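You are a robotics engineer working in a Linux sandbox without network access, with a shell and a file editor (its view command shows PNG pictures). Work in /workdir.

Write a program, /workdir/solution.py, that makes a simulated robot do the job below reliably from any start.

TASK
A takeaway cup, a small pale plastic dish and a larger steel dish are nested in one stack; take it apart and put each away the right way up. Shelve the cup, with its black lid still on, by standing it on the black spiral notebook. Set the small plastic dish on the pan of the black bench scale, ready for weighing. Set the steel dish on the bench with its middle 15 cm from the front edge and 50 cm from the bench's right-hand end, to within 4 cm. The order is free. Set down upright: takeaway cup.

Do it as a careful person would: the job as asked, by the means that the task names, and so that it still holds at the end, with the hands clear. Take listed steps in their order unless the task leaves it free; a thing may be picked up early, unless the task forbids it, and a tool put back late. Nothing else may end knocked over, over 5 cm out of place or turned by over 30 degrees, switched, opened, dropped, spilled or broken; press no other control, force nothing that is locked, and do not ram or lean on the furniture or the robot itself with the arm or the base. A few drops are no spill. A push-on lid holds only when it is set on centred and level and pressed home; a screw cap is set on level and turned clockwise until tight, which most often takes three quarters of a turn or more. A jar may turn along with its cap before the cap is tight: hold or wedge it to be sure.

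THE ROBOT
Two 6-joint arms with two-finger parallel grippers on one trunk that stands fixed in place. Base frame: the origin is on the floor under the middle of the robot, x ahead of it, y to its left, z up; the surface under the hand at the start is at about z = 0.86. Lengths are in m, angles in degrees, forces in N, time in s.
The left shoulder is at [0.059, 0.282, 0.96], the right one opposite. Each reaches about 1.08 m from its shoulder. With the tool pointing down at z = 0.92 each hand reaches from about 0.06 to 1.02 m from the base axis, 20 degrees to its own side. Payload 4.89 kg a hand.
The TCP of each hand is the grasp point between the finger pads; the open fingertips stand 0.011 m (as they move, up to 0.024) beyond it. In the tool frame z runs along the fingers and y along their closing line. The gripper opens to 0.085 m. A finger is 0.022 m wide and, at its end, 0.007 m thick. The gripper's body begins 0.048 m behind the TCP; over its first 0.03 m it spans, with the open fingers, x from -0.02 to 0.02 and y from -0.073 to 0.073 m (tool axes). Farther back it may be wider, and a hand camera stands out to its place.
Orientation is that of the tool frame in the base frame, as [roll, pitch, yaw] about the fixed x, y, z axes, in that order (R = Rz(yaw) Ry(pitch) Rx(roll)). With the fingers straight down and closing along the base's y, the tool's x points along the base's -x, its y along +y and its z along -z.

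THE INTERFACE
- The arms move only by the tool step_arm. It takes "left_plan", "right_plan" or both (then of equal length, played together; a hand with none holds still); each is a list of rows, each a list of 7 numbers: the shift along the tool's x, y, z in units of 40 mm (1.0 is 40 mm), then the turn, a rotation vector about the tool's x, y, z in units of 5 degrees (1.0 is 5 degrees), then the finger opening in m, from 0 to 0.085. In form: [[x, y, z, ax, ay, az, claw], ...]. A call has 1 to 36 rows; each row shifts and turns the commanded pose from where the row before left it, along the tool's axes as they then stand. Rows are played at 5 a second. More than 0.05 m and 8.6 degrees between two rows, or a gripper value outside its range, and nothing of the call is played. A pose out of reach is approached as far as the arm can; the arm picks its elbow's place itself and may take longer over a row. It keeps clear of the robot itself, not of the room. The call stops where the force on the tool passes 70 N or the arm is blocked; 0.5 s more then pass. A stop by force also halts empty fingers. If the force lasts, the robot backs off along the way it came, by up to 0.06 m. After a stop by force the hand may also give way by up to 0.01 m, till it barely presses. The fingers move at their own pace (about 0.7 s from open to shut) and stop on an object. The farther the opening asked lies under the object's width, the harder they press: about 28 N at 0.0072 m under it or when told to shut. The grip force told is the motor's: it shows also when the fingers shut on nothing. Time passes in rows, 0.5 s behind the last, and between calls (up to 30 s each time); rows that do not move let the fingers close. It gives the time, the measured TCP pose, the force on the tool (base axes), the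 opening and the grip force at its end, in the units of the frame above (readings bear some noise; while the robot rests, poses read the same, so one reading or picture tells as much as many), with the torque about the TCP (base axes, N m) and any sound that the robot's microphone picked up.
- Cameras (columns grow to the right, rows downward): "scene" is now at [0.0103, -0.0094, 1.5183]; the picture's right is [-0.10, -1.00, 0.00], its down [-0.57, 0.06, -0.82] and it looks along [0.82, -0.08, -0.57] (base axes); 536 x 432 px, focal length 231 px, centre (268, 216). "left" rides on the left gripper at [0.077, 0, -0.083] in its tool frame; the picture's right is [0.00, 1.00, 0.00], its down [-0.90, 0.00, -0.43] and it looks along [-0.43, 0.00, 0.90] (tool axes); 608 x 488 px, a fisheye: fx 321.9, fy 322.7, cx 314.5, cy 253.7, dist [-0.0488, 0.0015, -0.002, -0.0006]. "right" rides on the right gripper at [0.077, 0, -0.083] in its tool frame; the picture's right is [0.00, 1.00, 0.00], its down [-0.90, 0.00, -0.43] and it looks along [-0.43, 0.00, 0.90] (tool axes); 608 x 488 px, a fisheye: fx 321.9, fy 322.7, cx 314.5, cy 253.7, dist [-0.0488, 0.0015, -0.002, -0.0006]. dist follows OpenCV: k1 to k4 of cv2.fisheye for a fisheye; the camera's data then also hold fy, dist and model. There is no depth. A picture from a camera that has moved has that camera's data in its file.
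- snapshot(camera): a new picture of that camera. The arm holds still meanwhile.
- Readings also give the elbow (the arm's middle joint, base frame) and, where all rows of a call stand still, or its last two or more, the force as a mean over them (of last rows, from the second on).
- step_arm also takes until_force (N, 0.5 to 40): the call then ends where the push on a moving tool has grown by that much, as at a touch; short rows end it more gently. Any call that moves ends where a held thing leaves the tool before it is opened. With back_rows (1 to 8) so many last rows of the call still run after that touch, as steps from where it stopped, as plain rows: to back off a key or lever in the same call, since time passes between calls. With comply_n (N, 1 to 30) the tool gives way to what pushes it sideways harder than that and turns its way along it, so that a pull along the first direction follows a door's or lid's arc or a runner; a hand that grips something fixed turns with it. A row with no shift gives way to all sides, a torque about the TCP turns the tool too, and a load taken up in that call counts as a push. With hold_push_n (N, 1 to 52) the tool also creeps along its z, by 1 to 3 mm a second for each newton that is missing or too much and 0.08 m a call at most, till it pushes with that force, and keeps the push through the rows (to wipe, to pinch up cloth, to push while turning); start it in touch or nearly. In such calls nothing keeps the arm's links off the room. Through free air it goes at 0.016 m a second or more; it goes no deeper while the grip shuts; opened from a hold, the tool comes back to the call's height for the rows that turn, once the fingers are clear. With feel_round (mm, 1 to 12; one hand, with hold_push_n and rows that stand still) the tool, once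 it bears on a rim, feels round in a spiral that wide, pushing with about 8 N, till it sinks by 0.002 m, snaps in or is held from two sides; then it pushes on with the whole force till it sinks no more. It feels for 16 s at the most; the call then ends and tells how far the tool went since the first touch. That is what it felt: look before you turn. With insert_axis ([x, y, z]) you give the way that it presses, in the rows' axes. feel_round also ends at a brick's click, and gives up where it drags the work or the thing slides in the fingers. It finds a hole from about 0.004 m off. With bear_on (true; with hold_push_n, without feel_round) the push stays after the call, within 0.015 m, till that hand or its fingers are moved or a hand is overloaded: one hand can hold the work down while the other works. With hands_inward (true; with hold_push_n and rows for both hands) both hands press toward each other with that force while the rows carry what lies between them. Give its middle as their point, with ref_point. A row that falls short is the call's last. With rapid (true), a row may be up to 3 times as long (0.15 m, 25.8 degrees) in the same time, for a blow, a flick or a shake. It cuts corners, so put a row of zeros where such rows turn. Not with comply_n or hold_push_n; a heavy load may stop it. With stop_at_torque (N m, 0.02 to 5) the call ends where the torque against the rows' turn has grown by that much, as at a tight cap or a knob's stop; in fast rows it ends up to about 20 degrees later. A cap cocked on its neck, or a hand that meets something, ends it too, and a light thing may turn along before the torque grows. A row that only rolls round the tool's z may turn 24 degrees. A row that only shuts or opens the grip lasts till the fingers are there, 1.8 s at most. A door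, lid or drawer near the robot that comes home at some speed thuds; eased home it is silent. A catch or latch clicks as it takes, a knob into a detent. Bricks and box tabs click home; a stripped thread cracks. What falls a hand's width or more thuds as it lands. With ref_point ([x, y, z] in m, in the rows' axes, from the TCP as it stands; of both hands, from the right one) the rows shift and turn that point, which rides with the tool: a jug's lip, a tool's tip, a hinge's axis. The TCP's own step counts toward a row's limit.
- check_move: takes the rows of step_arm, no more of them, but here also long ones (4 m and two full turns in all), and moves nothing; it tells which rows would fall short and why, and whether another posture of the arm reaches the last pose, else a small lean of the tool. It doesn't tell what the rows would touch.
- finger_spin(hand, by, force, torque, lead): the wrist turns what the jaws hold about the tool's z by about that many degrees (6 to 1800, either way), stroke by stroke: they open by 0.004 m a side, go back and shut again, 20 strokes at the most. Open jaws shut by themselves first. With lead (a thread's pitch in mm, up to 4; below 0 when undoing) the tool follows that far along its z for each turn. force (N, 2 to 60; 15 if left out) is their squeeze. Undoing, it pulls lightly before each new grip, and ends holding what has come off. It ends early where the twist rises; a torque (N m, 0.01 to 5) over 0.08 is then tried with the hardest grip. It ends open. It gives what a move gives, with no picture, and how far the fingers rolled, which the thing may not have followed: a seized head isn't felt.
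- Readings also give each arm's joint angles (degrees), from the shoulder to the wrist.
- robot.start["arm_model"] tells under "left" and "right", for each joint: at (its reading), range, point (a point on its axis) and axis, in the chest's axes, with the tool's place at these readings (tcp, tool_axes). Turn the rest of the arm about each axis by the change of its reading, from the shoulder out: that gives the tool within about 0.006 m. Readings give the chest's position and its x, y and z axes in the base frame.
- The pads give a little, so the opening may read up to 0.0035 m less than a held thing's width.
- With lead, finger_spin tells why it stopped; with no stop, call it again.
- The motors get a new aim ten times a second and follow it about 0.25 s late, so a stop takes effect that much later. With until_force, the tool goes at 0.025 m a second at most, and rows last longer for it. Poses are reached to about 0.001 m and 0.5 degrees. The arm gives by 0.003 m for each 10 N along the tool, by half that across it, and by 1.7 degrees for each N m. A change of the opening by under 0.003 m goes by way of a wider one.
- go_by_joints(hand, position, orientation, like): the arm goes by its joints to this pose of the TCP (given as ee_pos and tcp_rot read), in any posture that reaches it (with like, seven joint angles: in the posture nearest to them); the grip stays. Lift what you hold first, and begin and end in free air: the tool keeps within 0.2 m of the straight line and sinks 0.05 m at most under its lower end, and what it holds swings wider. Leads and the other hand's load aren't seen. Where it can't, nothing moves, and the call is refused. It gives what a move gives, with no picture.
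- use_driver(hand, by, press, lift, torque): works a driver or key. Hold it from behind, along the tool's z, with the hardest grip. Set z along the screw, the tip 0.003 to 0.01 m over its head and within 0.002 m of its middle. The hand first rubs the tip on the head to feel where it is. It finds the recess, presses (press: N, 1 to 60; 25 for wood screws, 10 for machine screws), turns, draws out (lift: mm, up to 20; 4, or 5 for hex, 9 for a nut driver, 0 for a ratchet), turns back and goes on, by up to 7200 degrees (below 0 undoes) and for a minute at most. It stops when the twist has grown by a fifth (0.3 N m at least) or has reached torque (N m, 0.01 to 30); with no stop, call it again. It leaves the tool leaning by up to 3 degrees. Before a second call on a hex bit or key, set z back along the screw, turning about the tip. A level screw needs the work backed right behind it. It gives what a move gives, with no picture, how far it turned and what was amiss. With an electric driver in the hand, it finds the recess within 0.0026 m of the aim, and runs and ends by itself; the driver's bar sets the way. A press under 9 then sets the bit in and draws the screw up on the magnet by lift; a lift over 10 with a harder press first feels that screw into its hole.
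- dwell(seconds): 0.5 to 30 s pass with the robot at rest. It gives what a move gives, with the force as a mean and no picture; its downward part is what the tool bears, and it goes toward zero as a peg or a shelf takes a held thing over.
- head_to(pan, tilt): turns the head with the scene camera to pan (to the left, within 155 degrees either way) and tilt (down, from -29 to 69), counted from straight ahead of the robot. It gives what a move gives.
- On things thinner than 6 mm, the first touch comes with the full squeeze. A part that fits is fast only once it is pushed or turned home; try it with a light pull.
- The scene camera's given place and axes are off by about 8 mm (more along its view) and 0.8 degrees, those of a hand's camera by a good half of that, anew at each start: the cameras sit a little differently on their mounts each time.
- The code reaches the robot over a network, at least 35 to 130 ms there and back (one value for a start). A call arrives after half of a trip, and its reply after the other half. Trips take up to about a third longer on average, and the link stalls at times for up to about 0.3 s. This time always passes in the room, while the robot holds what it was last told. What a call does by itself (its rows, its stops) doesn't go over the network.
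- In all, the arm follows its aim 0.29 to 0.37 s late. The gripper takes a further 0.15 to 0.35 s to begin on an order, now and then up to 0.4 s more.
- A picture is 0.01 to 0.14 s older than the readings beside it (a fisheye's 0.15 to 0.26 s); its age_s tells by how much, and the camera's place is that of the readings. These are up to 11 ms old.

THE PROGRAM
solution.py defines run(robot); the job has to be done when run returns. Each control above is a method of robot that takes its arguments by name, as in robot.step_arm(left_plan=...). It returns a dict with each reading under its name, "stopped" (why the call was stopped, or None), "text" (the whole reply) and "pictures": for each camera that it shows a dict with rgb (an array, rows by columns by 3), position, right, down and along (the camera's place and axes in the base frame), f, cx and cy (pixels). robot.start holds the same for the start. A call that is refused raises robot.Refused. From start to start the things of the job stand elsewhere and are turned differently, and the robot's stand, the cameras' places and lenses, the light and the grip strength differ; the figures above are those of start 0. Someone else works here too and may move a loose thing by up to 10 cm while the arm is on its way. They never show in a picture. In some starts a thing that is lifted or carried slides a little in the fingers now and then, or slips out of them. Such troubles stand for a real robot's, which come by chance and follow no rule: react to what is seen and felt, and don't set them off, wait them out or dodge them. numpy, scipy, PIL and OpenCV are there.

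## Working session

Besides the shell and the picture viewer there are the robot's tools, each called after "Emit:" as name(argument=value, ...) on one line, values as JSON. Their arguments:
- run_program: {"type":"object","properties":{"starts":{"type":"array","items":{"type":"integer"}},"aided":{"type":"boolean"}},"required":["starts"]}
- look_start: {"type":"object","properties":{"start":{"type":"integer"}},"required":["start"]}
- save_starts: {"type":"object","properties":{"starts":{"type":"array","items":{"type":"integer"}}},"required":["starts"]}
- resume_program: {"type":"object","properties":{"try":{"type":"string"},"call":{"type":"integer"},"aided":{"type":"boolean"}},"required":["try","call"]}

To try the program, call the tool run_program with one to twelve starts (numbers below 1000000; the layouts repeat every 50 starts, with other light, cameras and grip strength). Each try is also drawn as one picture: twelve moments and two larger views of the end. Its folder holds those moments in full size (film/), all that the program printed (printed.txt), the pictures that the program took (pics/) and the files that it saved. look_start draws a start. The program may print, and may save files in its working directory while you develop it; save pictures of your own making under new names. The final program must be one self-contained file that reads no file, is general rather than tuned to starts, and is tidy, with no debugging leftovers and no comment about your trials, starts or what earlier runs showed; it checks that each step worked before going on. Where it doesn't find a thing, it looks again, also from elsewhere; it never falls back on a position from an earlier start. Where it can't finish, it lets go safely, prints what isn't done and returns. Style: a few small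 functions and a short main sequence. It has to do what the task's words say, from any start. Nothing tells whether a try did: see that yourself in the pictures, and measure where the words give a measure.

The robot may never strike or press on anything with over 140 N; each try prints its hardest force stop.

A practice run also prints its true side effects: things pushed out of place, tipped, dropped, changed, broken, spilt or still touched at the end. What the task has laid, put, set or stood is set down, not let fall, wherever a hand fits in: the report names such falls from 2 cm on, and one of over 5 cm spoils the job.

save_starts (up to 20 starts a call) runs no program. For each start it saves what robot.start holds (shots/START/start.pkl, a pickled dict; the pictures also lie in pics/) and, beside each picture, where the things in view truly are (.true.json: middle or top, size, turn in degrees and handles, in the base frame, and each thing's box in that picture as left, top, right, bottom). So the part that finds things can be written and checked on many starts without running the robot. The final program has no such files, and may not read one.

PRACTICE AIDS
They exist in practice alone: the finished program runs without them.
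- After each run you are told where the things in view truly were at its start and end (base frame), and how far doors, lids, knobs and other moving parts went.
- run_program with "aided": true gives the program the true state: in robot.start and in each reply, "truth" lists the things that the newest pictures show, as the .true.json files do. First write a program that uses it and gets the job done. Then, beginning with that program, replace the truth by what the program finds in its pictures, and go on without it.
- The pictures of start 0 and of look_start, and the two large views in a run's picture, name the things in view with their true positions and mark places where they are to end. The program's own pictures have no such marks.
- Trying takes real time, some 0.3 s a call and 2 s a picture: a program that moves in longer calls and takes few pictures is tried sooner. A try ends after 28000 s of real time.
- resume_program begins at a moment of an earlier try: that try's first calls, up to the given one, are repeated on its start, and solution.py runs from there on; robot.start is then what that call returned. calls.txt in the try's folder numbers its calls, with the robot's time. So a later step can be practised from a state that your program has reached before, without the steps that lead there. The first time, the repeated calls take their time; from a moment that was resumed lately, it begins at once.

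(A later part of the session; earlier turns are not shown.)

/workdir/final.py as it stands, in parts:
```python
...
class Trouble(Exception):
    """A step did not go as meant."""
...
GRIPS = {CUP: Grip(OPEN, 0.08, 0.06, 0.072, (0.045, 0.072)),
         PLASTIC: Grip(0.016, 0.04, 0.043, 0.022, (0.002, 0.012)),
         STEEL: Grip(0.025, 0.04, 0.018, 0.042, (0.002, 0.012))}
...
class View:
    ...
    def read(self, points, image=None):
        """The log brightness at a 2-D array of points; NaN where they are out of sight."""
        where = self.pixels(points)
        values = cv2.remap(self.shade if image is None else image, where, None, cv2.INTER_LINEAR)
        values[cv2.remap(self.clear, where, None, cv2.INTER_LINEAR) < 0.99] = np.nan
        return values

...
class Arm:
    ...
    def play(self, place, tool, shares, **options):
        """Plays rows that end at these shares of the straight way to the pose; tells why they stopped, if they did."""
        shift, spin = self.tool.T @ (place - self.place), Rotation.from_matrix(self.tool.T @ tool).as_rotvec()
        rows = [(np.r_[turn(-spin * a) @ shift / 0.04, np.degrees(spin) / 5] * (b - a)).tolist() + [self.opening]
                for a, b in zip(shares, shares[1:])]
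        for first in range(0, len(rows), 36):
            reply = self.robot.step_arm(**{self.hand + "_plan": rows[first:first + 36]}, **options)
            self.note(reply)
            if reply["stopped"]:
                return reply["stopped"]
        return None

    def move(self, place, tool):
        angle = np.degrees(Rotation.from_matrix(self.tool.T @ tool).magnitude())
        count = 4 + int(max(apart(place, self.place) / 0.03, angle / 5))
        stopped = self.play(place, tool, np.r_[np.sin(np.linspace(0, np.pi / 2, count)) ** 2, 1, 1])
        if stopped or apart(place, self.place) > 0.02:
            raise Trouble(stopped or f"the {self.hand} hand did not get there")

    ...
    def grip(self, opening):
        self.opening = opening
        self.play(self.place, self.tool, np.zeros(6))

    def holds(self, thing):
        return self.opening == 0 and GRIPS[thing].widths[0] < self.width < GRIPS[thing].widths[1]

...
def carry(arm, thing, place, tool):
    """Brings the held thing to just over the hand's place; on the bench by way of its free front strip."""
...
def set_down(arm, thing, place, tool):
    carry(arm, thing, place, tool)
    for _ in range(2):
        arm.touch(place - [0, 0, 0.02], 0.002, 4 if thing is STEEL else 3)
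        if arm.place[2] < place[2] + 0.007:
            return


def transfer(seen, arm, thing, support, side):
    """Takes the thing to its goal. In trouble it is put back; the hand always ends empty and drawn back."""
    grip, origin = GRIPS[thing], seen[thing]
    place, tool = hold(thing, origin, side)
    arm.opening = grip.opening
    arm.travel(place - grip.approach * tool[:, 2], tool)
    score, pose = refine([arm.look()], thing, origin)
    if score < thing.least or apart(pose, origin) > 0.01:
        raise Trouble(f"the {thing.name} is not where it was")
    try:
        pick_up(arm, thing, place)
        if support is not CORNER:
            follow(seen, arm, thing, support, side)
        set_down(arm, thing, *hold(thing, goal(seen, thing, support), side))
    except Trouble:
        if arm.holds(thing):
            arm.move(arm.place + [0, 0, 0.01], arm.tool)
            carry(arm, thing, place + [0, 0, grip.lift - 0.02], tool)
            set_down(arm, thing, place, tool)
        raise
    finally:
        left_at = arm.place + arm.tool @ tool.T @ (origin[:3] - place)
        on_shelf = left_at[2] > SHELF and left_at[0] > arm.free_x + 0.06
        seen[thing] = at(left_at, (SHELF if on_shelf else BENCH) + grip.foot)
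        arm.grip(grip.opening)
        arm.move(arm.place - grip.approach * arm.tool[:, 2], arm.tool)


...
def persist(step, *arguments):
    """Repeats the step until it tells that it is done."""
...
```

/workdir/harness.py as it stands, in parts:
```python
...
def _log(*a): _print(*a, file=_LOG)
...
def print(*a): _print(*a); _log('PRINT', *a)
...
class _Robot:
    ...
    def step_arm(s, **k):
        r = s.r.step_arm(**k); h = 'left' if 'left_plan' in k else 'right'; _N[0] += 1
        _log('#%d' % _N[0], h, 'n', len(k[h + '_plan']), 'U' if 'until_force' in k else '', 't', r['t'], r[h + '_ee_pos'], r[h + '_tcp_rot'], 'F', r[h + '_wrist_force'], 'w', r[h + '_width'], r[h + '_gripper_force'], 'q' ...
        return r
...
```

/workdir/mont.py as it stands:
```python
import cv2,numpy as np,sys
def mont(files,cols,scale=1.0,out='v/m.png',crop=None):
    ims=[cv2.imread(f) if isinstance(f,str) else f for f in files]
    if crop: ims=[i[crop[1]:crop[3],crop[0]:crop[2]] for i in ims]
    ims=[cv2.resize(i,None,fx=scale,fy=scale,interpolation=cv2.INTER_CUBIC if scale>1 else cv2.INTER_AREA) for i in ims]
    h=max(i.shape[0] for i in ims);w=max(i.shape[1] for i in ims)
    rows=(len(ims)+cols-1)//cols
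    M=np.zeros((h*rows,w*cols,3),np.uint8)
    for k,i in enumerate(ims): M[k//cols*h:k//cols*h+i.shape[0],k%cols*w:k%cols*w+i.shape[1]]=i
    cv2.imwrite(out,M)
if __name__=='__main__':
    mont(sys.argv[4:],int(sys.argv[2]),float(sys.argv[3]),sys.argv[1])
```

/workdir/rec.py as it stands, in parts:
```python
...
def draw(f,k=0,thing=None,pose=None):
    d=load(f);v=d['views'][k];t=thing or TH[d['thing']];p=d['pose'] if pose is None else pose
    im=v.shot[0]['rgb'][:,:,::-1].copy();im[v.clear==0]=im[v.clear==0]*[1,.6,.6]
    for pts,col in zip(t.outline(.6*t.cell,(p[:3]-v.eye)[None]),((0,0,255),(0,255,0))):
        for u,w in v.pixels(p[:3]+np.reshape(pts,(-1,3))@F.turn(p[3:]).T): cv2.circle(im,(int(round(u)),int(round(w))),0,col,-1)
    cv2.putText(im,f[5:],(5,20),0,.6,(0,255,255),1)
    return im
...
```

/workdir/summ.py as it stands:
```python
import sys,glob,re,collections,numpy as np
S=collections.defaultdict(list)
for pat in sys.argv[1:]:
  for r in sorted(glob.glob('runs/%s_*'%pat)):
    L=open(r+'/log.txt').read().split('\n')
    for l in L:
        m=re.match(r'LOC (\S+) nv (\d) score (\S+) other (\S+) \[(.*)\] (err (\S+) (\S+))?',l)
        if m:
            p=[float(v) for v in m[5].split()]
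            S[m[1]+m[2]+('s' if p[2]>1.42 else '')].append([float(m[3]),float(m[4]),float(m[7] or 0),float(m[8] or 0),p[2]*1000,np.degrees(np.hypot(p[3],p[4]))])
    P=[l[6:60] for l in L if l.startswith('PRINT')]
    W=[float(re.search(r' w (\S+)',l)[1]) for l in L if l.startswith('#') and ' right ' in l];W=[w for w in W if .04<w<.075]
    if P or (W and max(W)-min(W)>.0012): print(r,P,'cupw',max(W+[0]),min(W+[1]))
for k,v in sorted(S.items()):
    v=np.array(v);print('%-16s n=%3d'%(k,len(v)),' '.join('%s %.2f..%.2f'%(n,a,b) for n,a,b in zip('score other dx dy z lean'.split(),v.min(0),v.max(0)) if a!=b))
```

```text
truly, at the start (base frame, m): takeaway cup middle [0.45, -0.07, 0.915], turned -90.0 degrees; notebook middle [0.833, -0.098, 1.392], turned 82.0 degrees; mint dish middle [0.45, -0.07, 0.885], turned -90.0 degrees; scale pan top [0.805, 0.19, 0.889], turned -90.0 degrees; steel parts dish middle [0.45, -0.07, 0.881], turned -90.0 degrees; lab bench top top [0.45, 0.4, 0.86], turned -90.0 degrees; lid middle [0.452, -0.07, 0.955], turned -90.0 degrees; tester spring contact middle [0.605, 0.395, 0.894], slid to -0.0 (shut 0.0, open 0.005); cell test button middle [0.63, 0.358, 0.891], slid to -0.0 (shut 0.0, open 0.002); rechargeable aa cell middle [0.6, 0.25, 0.867], turned 8.0 degrees; rechargeable aa cell middle [0.615, 0.285, 0.867], turned -18.0 degrees; rechargeable aa cell middle [0.595, 0.195, 0.867], turned 40.0 degrees; cell tester middle [0.63, 0.38, 0.88], turned -90.0 degrees; rechargeable aa cell middle [0.65, 0.21, 0.867], turned -65.0 degrees; sponge middle [0.61, -0.12, 0.876]; 220 ohm resistor strip middle [0.88, 0.299, 1.399], turned -90.0 degrees
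truly, at the end (base frame, m): takeaway cup middle [0.833, -0.096, 1.436], turned -164.0 degrees; notebook middle [0.833, -0.098, 1.392], turned 82.0 degrees; mint dish middle [0.809, 0.19, 0.9], turned -97.0 degrees; scale pan top [0.805, 0.19, 0.889], turned -90.0 degrees; steel parts dish middle [0.449, 0.134, 0.881], turned -90.0 degrees; lab bench top top [0.45, 0.4, 0.86], turned -90.0 degrees; tester spring contact middle [0.605, 0.395, 0.894], slid to -0.0 (shut 0.0, open 0.005); cell test button middle [0.63, 0.358, 0.891], slid to -0.0 (shut 0.0, open 0.002); 680 ohm resistor strip middle [0.6, 0.48, 0.861], turned -73.0 degrees; cell tester middle [0.63, 0.38, 0.88], turned -90.0 degrees; rechargeable aa cell middle [0.615, 0.285, 0.867], turned -18.0 degrees; rechargeable aa cell middle [0.6, 0.25, 0.867], turned 8.0 degrees; rechargeable aa cell middle [0.595, 0.195, 0.867], turned 40.0 degrees; insulating tape middle [0.68, 0.49, 0.869], turned -90.0 degrees; pliers middle [0.613, 0.628, 0.868], turned -80.0 degrees; rechargeable aa cell middle [0.65, 0.21, 0.867], turned -65.0 degrees
truly, parts that move: tester spring contact slides from 0 (shut) to 5 (open) mm: -0 at the start, -0 to -0 on the way, -0 at the end; cell test button slides from 0 (shut) to 2 (open) mm: -0 at the start, -0 to -0 on the way, -0 at the end; scale tare button slides from 0 (shut) to 2 (open) mm: -0 at the start, -0 to -0 on the way, -0 at the end; scale power button slides from 0 (shut) to 2 (open) mm: -0 at the start, -0 to -0 on the way, -0 at the end; third right small parts cabinet drawer slides from 0 (shut) to 125 (open) mm: 0 at the start, 0 to 0 on the way, 0 at the end; bottom right small parts cabinet drawer slides from 0 (shut) to 125 (open) mm: 0 at the start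, 0 to 0 on the way, 0 at the end; second right small parts cabinet drawer slides from 0 (shut) to 125 (open) mm: 0 at the start, 0 to 0 on the way, 0 at the end; top right small parts cabinet drawer slides from 0 (shut) to 125 (open) mm: 0 at the start, 0 to 0 on the way, 0 at the end

start 64: the program ran to its end; ended at 273 s after 126 calls; force stops 0; side effects: none; picture: runs/010_start64/film.png
truly, at the start (base frame, m): takeaway cup middle [0.4, -0.07, 0.915], turned -90.0 degrees; notebook middle [0.831, -0.138, 1.392], turned 147.0 degrees; mint dish middle [0.4, -0.07, 0.885], turned -90.0 degrees; scale pan top [0.755, 0.19, 0.889], turned -90.0 degrees; steel parts dish middle [0.4, -0.07, 0.881], turned -90.0 degrees; lab bench top top [0.4, 0.4, 0.86], turned -90.0 degrees; cell test button middle [0.58, 0.358, 0.891], slid to -0.0 (shut 0.0, open 0.002); tester spring contact middle [0.555, 0.395, 0.894], slid to -0.0 (shut 0.0, open 0.005); lid middle [0.402, -0.07, 0.955], turned -90.0 degrees; rechargeable aa cell middle [0.55, 0.25, 0.867], turned 8.0 degrees; rechargeable aa cell middle [0.565, 0.285, 0.867], turned -18.0 degrees; bottom second small parts cabinet drawer middle [0.835, 0.299, 1.415], slid to 0.0 (shut 0.0, open 0.125); cell tester middle [0.58, 0.38, 0.88], turned -90.0 degrees; rechargeable aa cell middle [0.545, 0.195, 0.867], turned 40.0 degrees; 330 ohm resistor strip middle [0.84, 0.201, 1.399], turned -85.0 degrees; rechargeable aa cell middle [0.6, 0.21, 0.867], turned -65.0 degrees
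truly, at the end (base frame, m): takeaway cup middle [0.829, -0.138, 1.436], turned -170.0 degrees; notebook middle [0.831, -0.138, 1.392], turned 147.0 degrees; mint dish middle [0.754, 0.189, 0.9], turned -93.0 degrees; scale pan top [0.755, 0.19, 0.889], turned -90.0 degrees; steel parts dish middle [0.401, 0.137, 0.881], turned -91.0 degrees; lab bench top top [0.4, 0.4, 0.86], turned -90.0 degrees; tester spring contact middle [0.555, 0.395, 0.894], slid to -0.0 (shut 0.0, open 0.005); cell test button middle [0.58, 0.358, 0.891], slid to -0.0 (shut 0.0, open 0.002); cell tester middle [0.58, 0.38, 0.88], turned -90.0 degrees; 680 ohm resistor strip middle [0.55, 0.48, 0.861], turned -73.0 degrees; rechargeable aa cell middle [0.565, 0.285, 0.867], turned -18.0 degrees; rechargeable aa cell middle [0.55, 0.25, 0.867], turned 8.0 degrees; insulating tape middle [0.63, 0.49, 0.869], turned -90.0 degrees; rechargeable aa cell middle [0.545, 0.195, 0.867], turned 40.0 degrees; rechargeable aa cell middle [0.6, 0.21, 0.867], turned -65.0 degrees; pliers middle [0.563, 0.628, 0.868], turned -80.0 degrees
truly, parts that move: cell test button slides from 0 (shut) to 2 (open) mm: -0 at the start, -0 to -0 on the way, -0 at the end; tester spring contact slides from 0 (shut) to 5 (open) mm: -0 at the start, -0 to -0 on the way, -0 at the end; bottom second small parts cabinet drawer slides from 0 (shut) to 125 (open) mm: 0 at the start, 0 to 0 on the way, 0 at the end; scale tare button slides from 0 (shut) to 2 (open) mm: -0 at the start, -0 to -0 on the way, -0 at the end; scale power button slides from 0 (shut) to 2 (open) mm: -0 at the start, -0 to -0 on the way, -0 at the end; fan rotor turns from 0 (shut) to 360 (open) degrees: 0 at the start, 0 to 0 on the way, 0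 at the end; third right small parts cabinet drawer slides from 0 (shut) to 125 (open) mm: 0 at the start, 0 to 0 on the way, 0 at the end; bottom right small parts cabinet drawer slides from 0 (shut) to 125 (open) mm: 0 at the start, 0 to 0 on the way, 0 at the end
```

```bash
cd /workdir && python summ.py 010 | cut -c1-220; cat > show.py <<'E'
import sys,re
L=open('runs/%s/log.txt'%sys.argv[1]).read().split('\n');B,A=int(sys.argv[2]),int(sys.argv[3])
idx=[i for i,l in enumerate(L) if l.startswith('PRINT')]
for i,l in enumerate(L):
    if any(j-B<=i<=j+A for j in idx): print(re.sub(r' q \[.*?\]','',l).replace(', ',' ')[:150])
E
python show.py 010_start55 7 0; echo;  python show.py 010_start52 6 0
```

```text
runs/010_start51 [] cupw 0.0655 0.0636
runs/010_start52 ['stopped in row 13 (left hand): the held thing left the', 'stopped in row 2 (left hand): the held thing left the '] cupw 0.0662 0.0662
runs/010_start55 ['stopped in row 1 (left hand): the held thing left the ', 'the fingers met something on their way to the plastic '] cupw 0.0654 0.0654
bench_corner5    n= 12 score 0.88..0.97 other 0.00..0.66
cup2             n= 12 score 0.59..0.66 other 0.25..0.31 z 948.80..952.10
cup2s            n= 24 score 0.59..0.70 other 0.22..0.48 z 1466.00..1469.60
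cup5             n= 12 score 0.47..0.57 other 0.13..0.27 z 949.20..952.20
notebook1        n= 12 score 0.76..1.00 other 0.00..0.75
notebook2        n= 36 score 0.74..1.00 other 0.00..0.60
plastic_dish2    n= 40 score 0.93..0.97 other 0.18..0.44 z 881.80..911.10 lean 0.26..4.40
scale1           n= 12 score 0.75..0.86 other 0.43..0.47
scale2           n= 40 score 0.79..0.98 other 0.00..0.50
scale5           n= 12 score 0.70..0.80 other 0.00..0.46
steel_dish2      n= 36 score 0.79..0.83 other 0.00..0.24 z 900.30..903.50 lean 0.40..3.21
#61 left n 7  t 141.5 [0.4996 0.0261 0.9476] [-179.9 0.0 179.9] F [0.2 0.1 -0.6] w 0.016 0.0 
#63 left n 9 U t 144.2 [0.5002 0.0267 0.9081] [-179.9 0.0 179.9] F [0.3 -1.1 1.9] w 0.0157 0.2 
#64 left n 5  t 146.2 [0.5004 0.0276 0.9079] [-180.0 0.0 179.9] F [-0.2 -0.7 0.2] w 0.0055 34.2 
#65 left n 6  t 148.1 [0.5 0.0267 0.9509] [-179.9 0.0 179.9] F [-0.6 0.3 -0.4] w 0.0 28.9 
#66 left n 13  t 148.9 [0.5 0.0266 0.9509] [-179.9 0.0 179.9] F [0.5 0.7 0.0] w 0.0 29.1 stopped in row 1 (left hand): the held thing left the tool; t
#67 left n 5  t 151.2 [0.5 0.0267 0.9509] [-179.9 0.0 179.9] F [-0.2 0.1 1.8] w 0.0159 0.0 
#68 left n 6  t 153.0 [0.4997 0.0269 0.9915] [-179.9 0.0 179.9] F [-0.1 -0.8 0.2] w 0.0159 0.0 
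PRINT stopped in row 1 (left hand): the held thing left the tool; the commanded pose is now the measured one
#73 left n 20  t 165.2 [0.5316 -0.051 1.0133] [-179.9 0.0 179.9] F [0.7 0.7 -0.2] w 0.085 0.1 
#75 left n 7  t 167.4 [0.5298 0.0105 1.0135] [179.7 0.0 -179.7] F [-0.4 -0.3 -0.2] w 0.085 0.1 
LOC plastic_dish nv 2 score 0.96 other 0.41 [ 0.4987 -0.009   0.8957 -0.0018 -0.0241  0.    ]  1.4s
#77 left n 7  t 171.0 [0.4981 0.0365 0.9478] [179.7 0.0 -179.8] F [0.6 0.8 -0.2] w 0.016 0.1 
#79 left n 9 U t 173.2 [0.4984 0.0366 0.9259] [179.7 -0.1 -179.8] F [0.1 -0.1 1.8] w 0.016 0.1 stopped in row 8 (left hand): the force on the tool cha
#80 left n 5  t 174.9 [0.4985 0.0366 0.9261] [179.7 0.0 -179.8] F [-1.0 0.4 0.3] w 0.016 0.1 
#81 left n 6  t 176.8 [0.4992 0.0374 0.9665] [179.7 0.0 -179.8] F [0.5 0.5 0.2] w 0.016 0.1 
PRINT the fingers met something on their way to the plastic dish

#63 left n 8 U t 142.3 [0.4003 -0.0733 0.9089] [-179.8 0.0 179.7] F [0.3 1.0 0.6] w 0.0153 0.1 
#64 left n 5  t 144.5 [0.4003 -0.0733 0.9088] [-179.8 0.0 179.7] F [1.0 0.5 -1.1] w 0.0053 43.1 
#65 left n 6  t 146.4 [0.4002 -0.0741 0.9515] [-179.8 0.0 179.7] F [0.4 0.9 -0.9] w 0.0053 43.0 
#66 left n 13  t 149.4 [0.3994 0.1849 0.9506] [-179.7 0.0 -179.9] F [-0.1 0.3 -0.2] w 0.0 35.9 stopped in row 13 (left hand): the held thing left the 
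#67 left n 5  t 151.7 [0.3994 0.1846 0.9506] [-179.7 0.0 -179.9] F [0.2 0.0 0.9] w 0.0161 0.0 
#68 left n 6  t 153.6 [0.3986 0.1845 0.9909] [-179.7 0.0 -179.8] F [0.4 -0.3 0.4] w 0.0161 0.1 
PRINT stopped in row 13 (left hand): the held thing left the tool; the commanded pose is now the measured one
#80 left n 5  t 175.4 [0.3979 0.1384 0.8945] [-180.0 0.1 -179.8] F [0.1 -0.6 0.3] w 0.0057 43.0 
#81 left n 6  t 177.3 [0.3984 0.1376 0.9373] [-180.0 0.1 -179.8] F [0.2 0.7 -1.0] w 0.0057 42.7 
#82 left n 6  t 179.2 [0.3983 0.1866 0.9426] [180.0 0.1 179.7] F [-0.8 -0.7 0.3] w 0.0 34.4 
#83 left n 16  t 180.0 [0.3984 0.1865 0.9426] [180.0 0.1 179.7] F [0.0 -0.7 -0.5] w 0.0 34.3 stopped in row 2 (left hand): the held thing left the too
#84 left n 5  t 182.2 [0.3984 0.1865 0.9426] [180.0 0.1 179.7] F [-0.3 0.0 0.1] w 0.0159 0.1 
#85 left n 6  t 184.1 [0.3981 0.1866 0.9827] [180.0 0.1 179.7] F [-0.2 -1.0 -0.4] w 0.0159 0.1 
PRINT stopped in row 2 (left hand): the held thing left the tool; the commanded pose is now the measured one
```

```bash
cd /workdir && python - <<'E'
import glob,re
for r in sorted(glob.glob('runs/0*')):
    try: L=open(r+'/log.txt').read().split('\n')
    except: continue
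    T=[re.search(r'\] \S+ (\S+)',l)[1] for l in L if '* takeaway' in l];T=[float(t) for t in T if t!='None']
    W=[float(re.search(r' w (\S+)',l)[1]) for l in L if l.startswith('#') and ' right ' in l];W=[w for w in W if .04<w<.075]
    if (T and max(T)>2) or (W and max(W)-min(W)>.001): print(r,T,W)
E
```

```text
runs/007_start7 [0.0, 0.0, 0.0, 1.0, 2.0, 1.0, 1.0, 0.0] [0.0652, 0.0652, 0.0641, 0.0632, 0.0632, 0.0632]
runs/008_start23 [] [0.0643, 0.0643, 0.0617, 0.0617, 0.0617, 0.0597]
runs/008_start24 [] [0.0656, 0.0656, 0.0618, 0.0618, 0.0618, 0.0618]
runs/009_start50 [0.0, 0.0, 0.0, 0.0, 2.0, 2.0, 2.0, 2.0, 0.0] [0.0657, 0.0657, 0.0629, 0.0629, 0.0629, 0.0629]
runs/010_start51 [] [0.0655, 0.0655, 0.064, 0.064, 0.064, 0.0636]
```

```bash
cd /workdir && grep -E "^#(3[3-9]|4[0-3]) " runs/008_start23/log.txt | sed -E 's/ q \[[^]]*\]//' | cut -c1-140; grep -E "^#(40) " runs/008_start2[124]/log.txt runs/010_*/log.txt| sed -E 's/ q \[[^]]*\]//' | cut -c6-150; python - <<'E'
from rec import *
mont([draw('runs/%s/loc_038_notebook.pkl'%r)[100:,100:520] for r in ('008_start21','008_start23','008_start24')],3,1,'m.png')
E
```

```text
#33 right n 17 U t 76.9 [0.3509, -0.1209, 0.9208] [-179.3, -63.1, 109.3] F [0.5, -0.6, 0.2] w 0.0852 0.1 
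#34 right n 5  t 79.3 [0.3508, -0.1209, 0.9204] [-179.5, -63.1, 109.7] F [-0.2, 0.1, 0.6] w 0.0643 20.9 
#35 right n 6  t 81.2 [0.3494, -0.1208, 0.9805] [-179.4, -63.1, 109.7] F [0.1, 0.2, 0.0] w 0.0643 20.7 
#36 right n 24  t 86.8 [0.5223, -0.3823, 1.4623] [179.7, -63.0, 24.9] F [-0.8, -0.2, 0.2] w 0.0617 20.3 
#37 right n 9  t 89.4 [0.64, -0.3356, 1.4615] [-179.8, -63.3, 24.6] F [-0.4, 0.1, -0.2] w 0.0617 20.4 
#39 right n 10  t 92.6 [0.7884, -0.2688, 1.4625] [-179.8, -62.8, 24.7] F [0.6, 0.0, -0.1] w 0.0617 20.8 
#40 right n 21 U t 97.0 [0.7873, -0.2699, 1.4306] [-179.7, -62.8, 24.6] F [0.4, -0.4, 0.0] w 0.0597 16.3 stopped in row 19 (right hand): the
#41 right n 5  t 99.2 [0.7873, -0.27, 1.4306] [-179.6, -62.8, 24.5] F [0.0, -1.0, 0.1] w 0.0853 0.1 
#42 right n 7  t 101.4 [0.7227, -0.3001, 1.4679] [-179.6, -62.8, 24.5] F [0.0, 0.1, 0.0] w 0.0853 0.1 
#43 right n 12  t 104.5 [0.5214, -0.4072, 1.5265] [179.5, -63.2, 22.5] F [0.5, -0.6, 0.7] w 0.0853 0.1 
008_start21/log.txt:#40 right n 20 U t 92.6 [0.7803, -0.2822, 1.4429] [179.9, -63.1, 23.9] F [0.5, 0.0, 0.1] w 0.0648 32.3 stopped in row 12 (rig
008_start22/log.txt:#40 right n 20 U t 94.0 [0.8844, -0.1954, 1.4445] [179.6, -62.9, 28.8] F [-0.8, -0.4, 1.1] w 0.0657 27.0 stopped in row 12 (r
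008_start24/log.txt:#40 right n 19 U t 95.3 [0.7957, -0.2114, 1.4364] [179.7, -63.1, 29.3] F [0.0, -0.6, -0.2] w 0.0618 20.0 stopped in row 14 (r
010_start51/log.txt:#40 right n 21 U t 104.0 [0.8135, -0.363, 1.4418] [179.8, -62.8, 17.3] F [0.0, -0.2, 0.2] w 0.0636 28.5 stopped in row 14 (ri
010_start52/log.txt:#40 right n 21 U t 99.0 [0.7745, -0.1426, 1.4451] [-179.2, -62.6, 33.7] F [0.6, -0.1, 0.9] w 0.0662 44.1 stopped in row 12 (r
010_start53/log.txt:#40 right n 20 U t 103.0 [0.8546, -0.2735, 1.4418] [-179.3, -63.0, 22.8] F [0.7, 0.4, 1.1] w 0.0643 23.6 stopped in row 12 (r
010_start54/log.txt:#40 right n 20 U t 103.8 [0.8678, -0.1512, 1.4418] [180.0, -63.1, 31.1] F [0.3, 0.1, 0.5] w 0.0641 28.6 stopped in row 13 (ri
010_start55/log.txt:#40 right n 20 U t 100.8 [0.8546, -0.2328, 1.4444] [179.8, -63.1, 26.6] F [0.2, 0.0, -0.4] w 0.0654 35.1 stopped in row 12 (r
010_start56/log.txt:#40 right n 21 U t 100.5 [0.7195, -0.2433, 1.444] [-179.9, -63.2, 27.7] F [-1.7, 0.6, 0.2] w 0.0651 29.9 stopped in row 13 (r
010_start57/log.txt:#40 right n 21 U t 103.5 [0.7183, -0.2026, 1.4436] [-179.9, -63.4, 31.2] F [0.5, 0.0, 0.5] w 0.0645 33.0 stopped in row 13 (r
010_start58/log.txt:#40 right n 20 U t 101.8 [0.7553, -0.3214, 1.4445] [179.8, -63.1, 21.2] F [-0.3, -0.3, 0.2] w 0.0654 33.2 stopped in row 11 (
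010_start59/log.txt:#40 right n 21 U t 102.5 [0.8298, -0.1586, 1.4441] [-179.4, -63.2, 31.1] F [-0.2, -0.1, 0.3] w 0.0651 43.4 stopped in row 12 
010_start60/log.txt:#40 right n 20 U t 103.0 [0.7537, -0.2268, 1.4434] [-179.1, -62.8, 27.3] F [0.0, 0.4, -0.9] w 0.0646 26.9 stopped in row 11 (
010_start62/log.txt:#40 right n 21 U t 103.4 [0.8295, -0.0991, 1.4413] [179.9, -63.0, 35.7] F [0.1, -0.3, 1.4] w 0.0639 43.5 stopped in row 14 (r
010_start64/log.txt:#40 right n 21 U t 101.0 [0.8258, -0.1405, 1.4435] [179.9, -63.4, 33.0] F [0.7, 0.6, 1.9] w 0.0648 22.1 stopped in row 12 (ri
```

View /workdir/m.png

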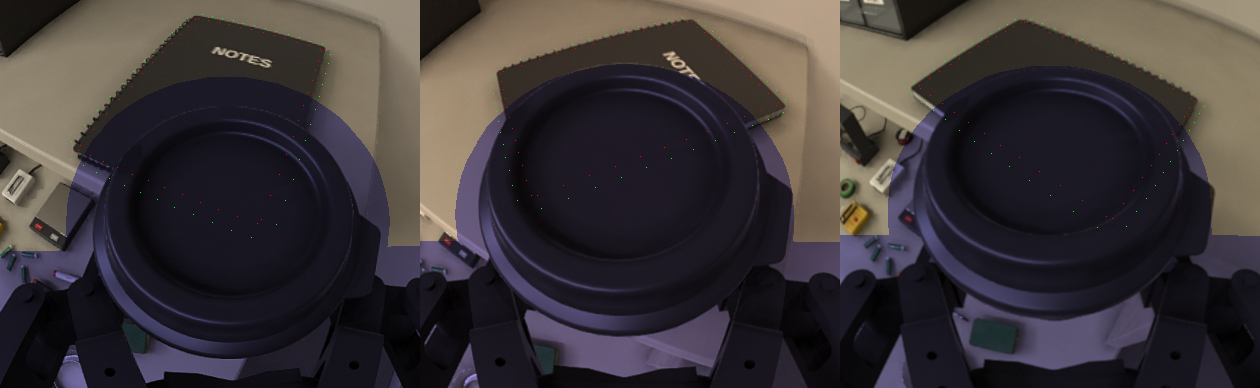

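```bash
cd /workdir && cat > rel.py <<'E'
import sys,re,glob,numpy as np
from scipy.spatial.transform import Rotation as R
for r in sorted(f for p in sys.argv[1:] for f in glob.glob('runs/'+p)):
    L=open(r+'/log.txt').read().split('\n');out=[];w=1
    for l in L:
        if l.startswith('#') and ' right ' in l:
            a=re.findall(r'\[(.*?)\]',l);p,o=[np.array(eval(x)) for x in a[:2]];w=float(re.search(r' w (\S+)',l)[1]);n=l.split()[0];U=' U ' in l
        if '* takeaway' in l and (.04<w<.075 or (w<1 and U)):
            c=np.array(eval(re.findall(r'\[(.*?)\]',l)[0]));T=R.from_euler('xyz',o,degrees=True).as_matrix();h=T[:,2]*[1,1,0];h/=np.linalg.norm(h)
            out.append('%s out %.0f up %.0f tilt %s w %.1f'%(n,(c-p)@h*1000,(c-p)[2]*1000,re.search(r'\] \S+ (\S+)',l)[1],w*1000))
    print(r[5:],' | '.join(out))
E
python rel.py 007_start7 009_start50 009_start26 '006_start1*'
```

```text
006_start10 
006_start12 
006_start14 
006_start16 
006_start19 
007_start7 #34 out 3 up -8 tilt 0 w 65.2 | #35 out 2 up -8 tilt 0 w 65.2 | #36 out 4 up -5 tilt 1 w 64.1 | #37 out 4 up -3 tilt 2 w 63.2 | #39 out 5 up -4 tilt 1 w 63.2 | #40 out 5 up -4 tilt 1 w 63.2
009_start26 #34 out 3 up -6 tilt 0 w 64.7 | #35 out 3 up -7 tilt 0 w 64.7 | #36 out 3 up -7 tilt 0 w 64.7 | #37 out 3 up -7 tilt 0 w 64.7 | #39 out 2 up -7 tilt 0 w 64.7 | #40 out 3 up -6 tilt 0 w 64.7
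009_start50 #33 out -0 up -8 tilt 0 w 85.2 | #34 out 3 up -8 tilt 0 w 65.7 | #35 out 3 up -9 tilt 0 w 65.7 | #36 out 5 up -4 tilt 2 w 62.9 | #37 out 6 up -4 tilt 2 w 62.9 | #39 out 5 up -4 tilt 2 w 62.9 | #40 out 6 up -4 tilt 2 w 62.9
```

```bash
cd /workdir && python - <<'E'
s=open('final.py').read()
s=s.replace('''            reply = self.robot.step_arm(**{self.hand + "_plan": rows[first:first + 36]}, **options)
''','''            try:
                reply = self.robot.step_arm(**{self.hand + "_plan": rows[first:first + 36]}, **options)
            except self.robot.Refused as refusal:
                return f"refused: {refusal}"
''')
s=s.replace('''        if arm.holds(thing):
            arm.move(arm.place + [0, 0, 0.01], arm.tool)
            carry(arm, thing, place + [0, 0, grip.lift - 0.02], tool)
            set_down(arm, thing, place, tool)
        raise
''','''        persist(put_back, arm, thing, place, tool)
        raise
''')
s=s.replace('''def transfer(''','''def put_back(arm, thing, place, tool, _):
    if arm.holds(thing):
        arm.move(arm.place + [0, 0, 0.01], arm.tool)
        carry(arm, thing, place + [0, 0, GRIPS[thing].lift - 0.02], tool)
        set_down(arm, thing, place, tool)
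    return True


def transfer(''')
open('final.py','w').write(s)
E
cat > inject2.py <<'E'

# ---- fault injection (practice only)
import collections as _c
_CNT = _c.Counter(); _INJ = {}
_run2 = run
def run(robot):
    _INJ['rng'] = np.random.default_rng(int(robot.start['pictures']['scene']['rgb'].sum()))
    _run2(robot)
def _off(r): a = _INJ['rng'].uniform(0, 6.28); return np.r_[r * np.cos(a), r * np.sin(a), 0, 0, 0, 0]
_transfer = transfer
def transfer(seen, arm, thing, support, side):
    _CNT[thing] += 1
    if _CNT[thing] == 1: seen[thing] = seen[thing] + _off(_INJ['rng'].uniform(.015, .05)); _log('INJECT thing off', seen[thing])
    return _transfer(seen, arm, thing, support, side)
_follow = follow
def follow(seen, arm, thing, support, side):
    _CNT[support] += 1
    if _CNT[support] == 2: seen[support] = seen[support] + _off(.09); _log('INJECT support off', seen[support])
    _follow(seen, arm, thing, support, side)
    if _CNT[support] == 1: raise Trouble('injected: put back')
E
cat final.py harness.py inject2.py > solution.py
```

```text
(no output)
```

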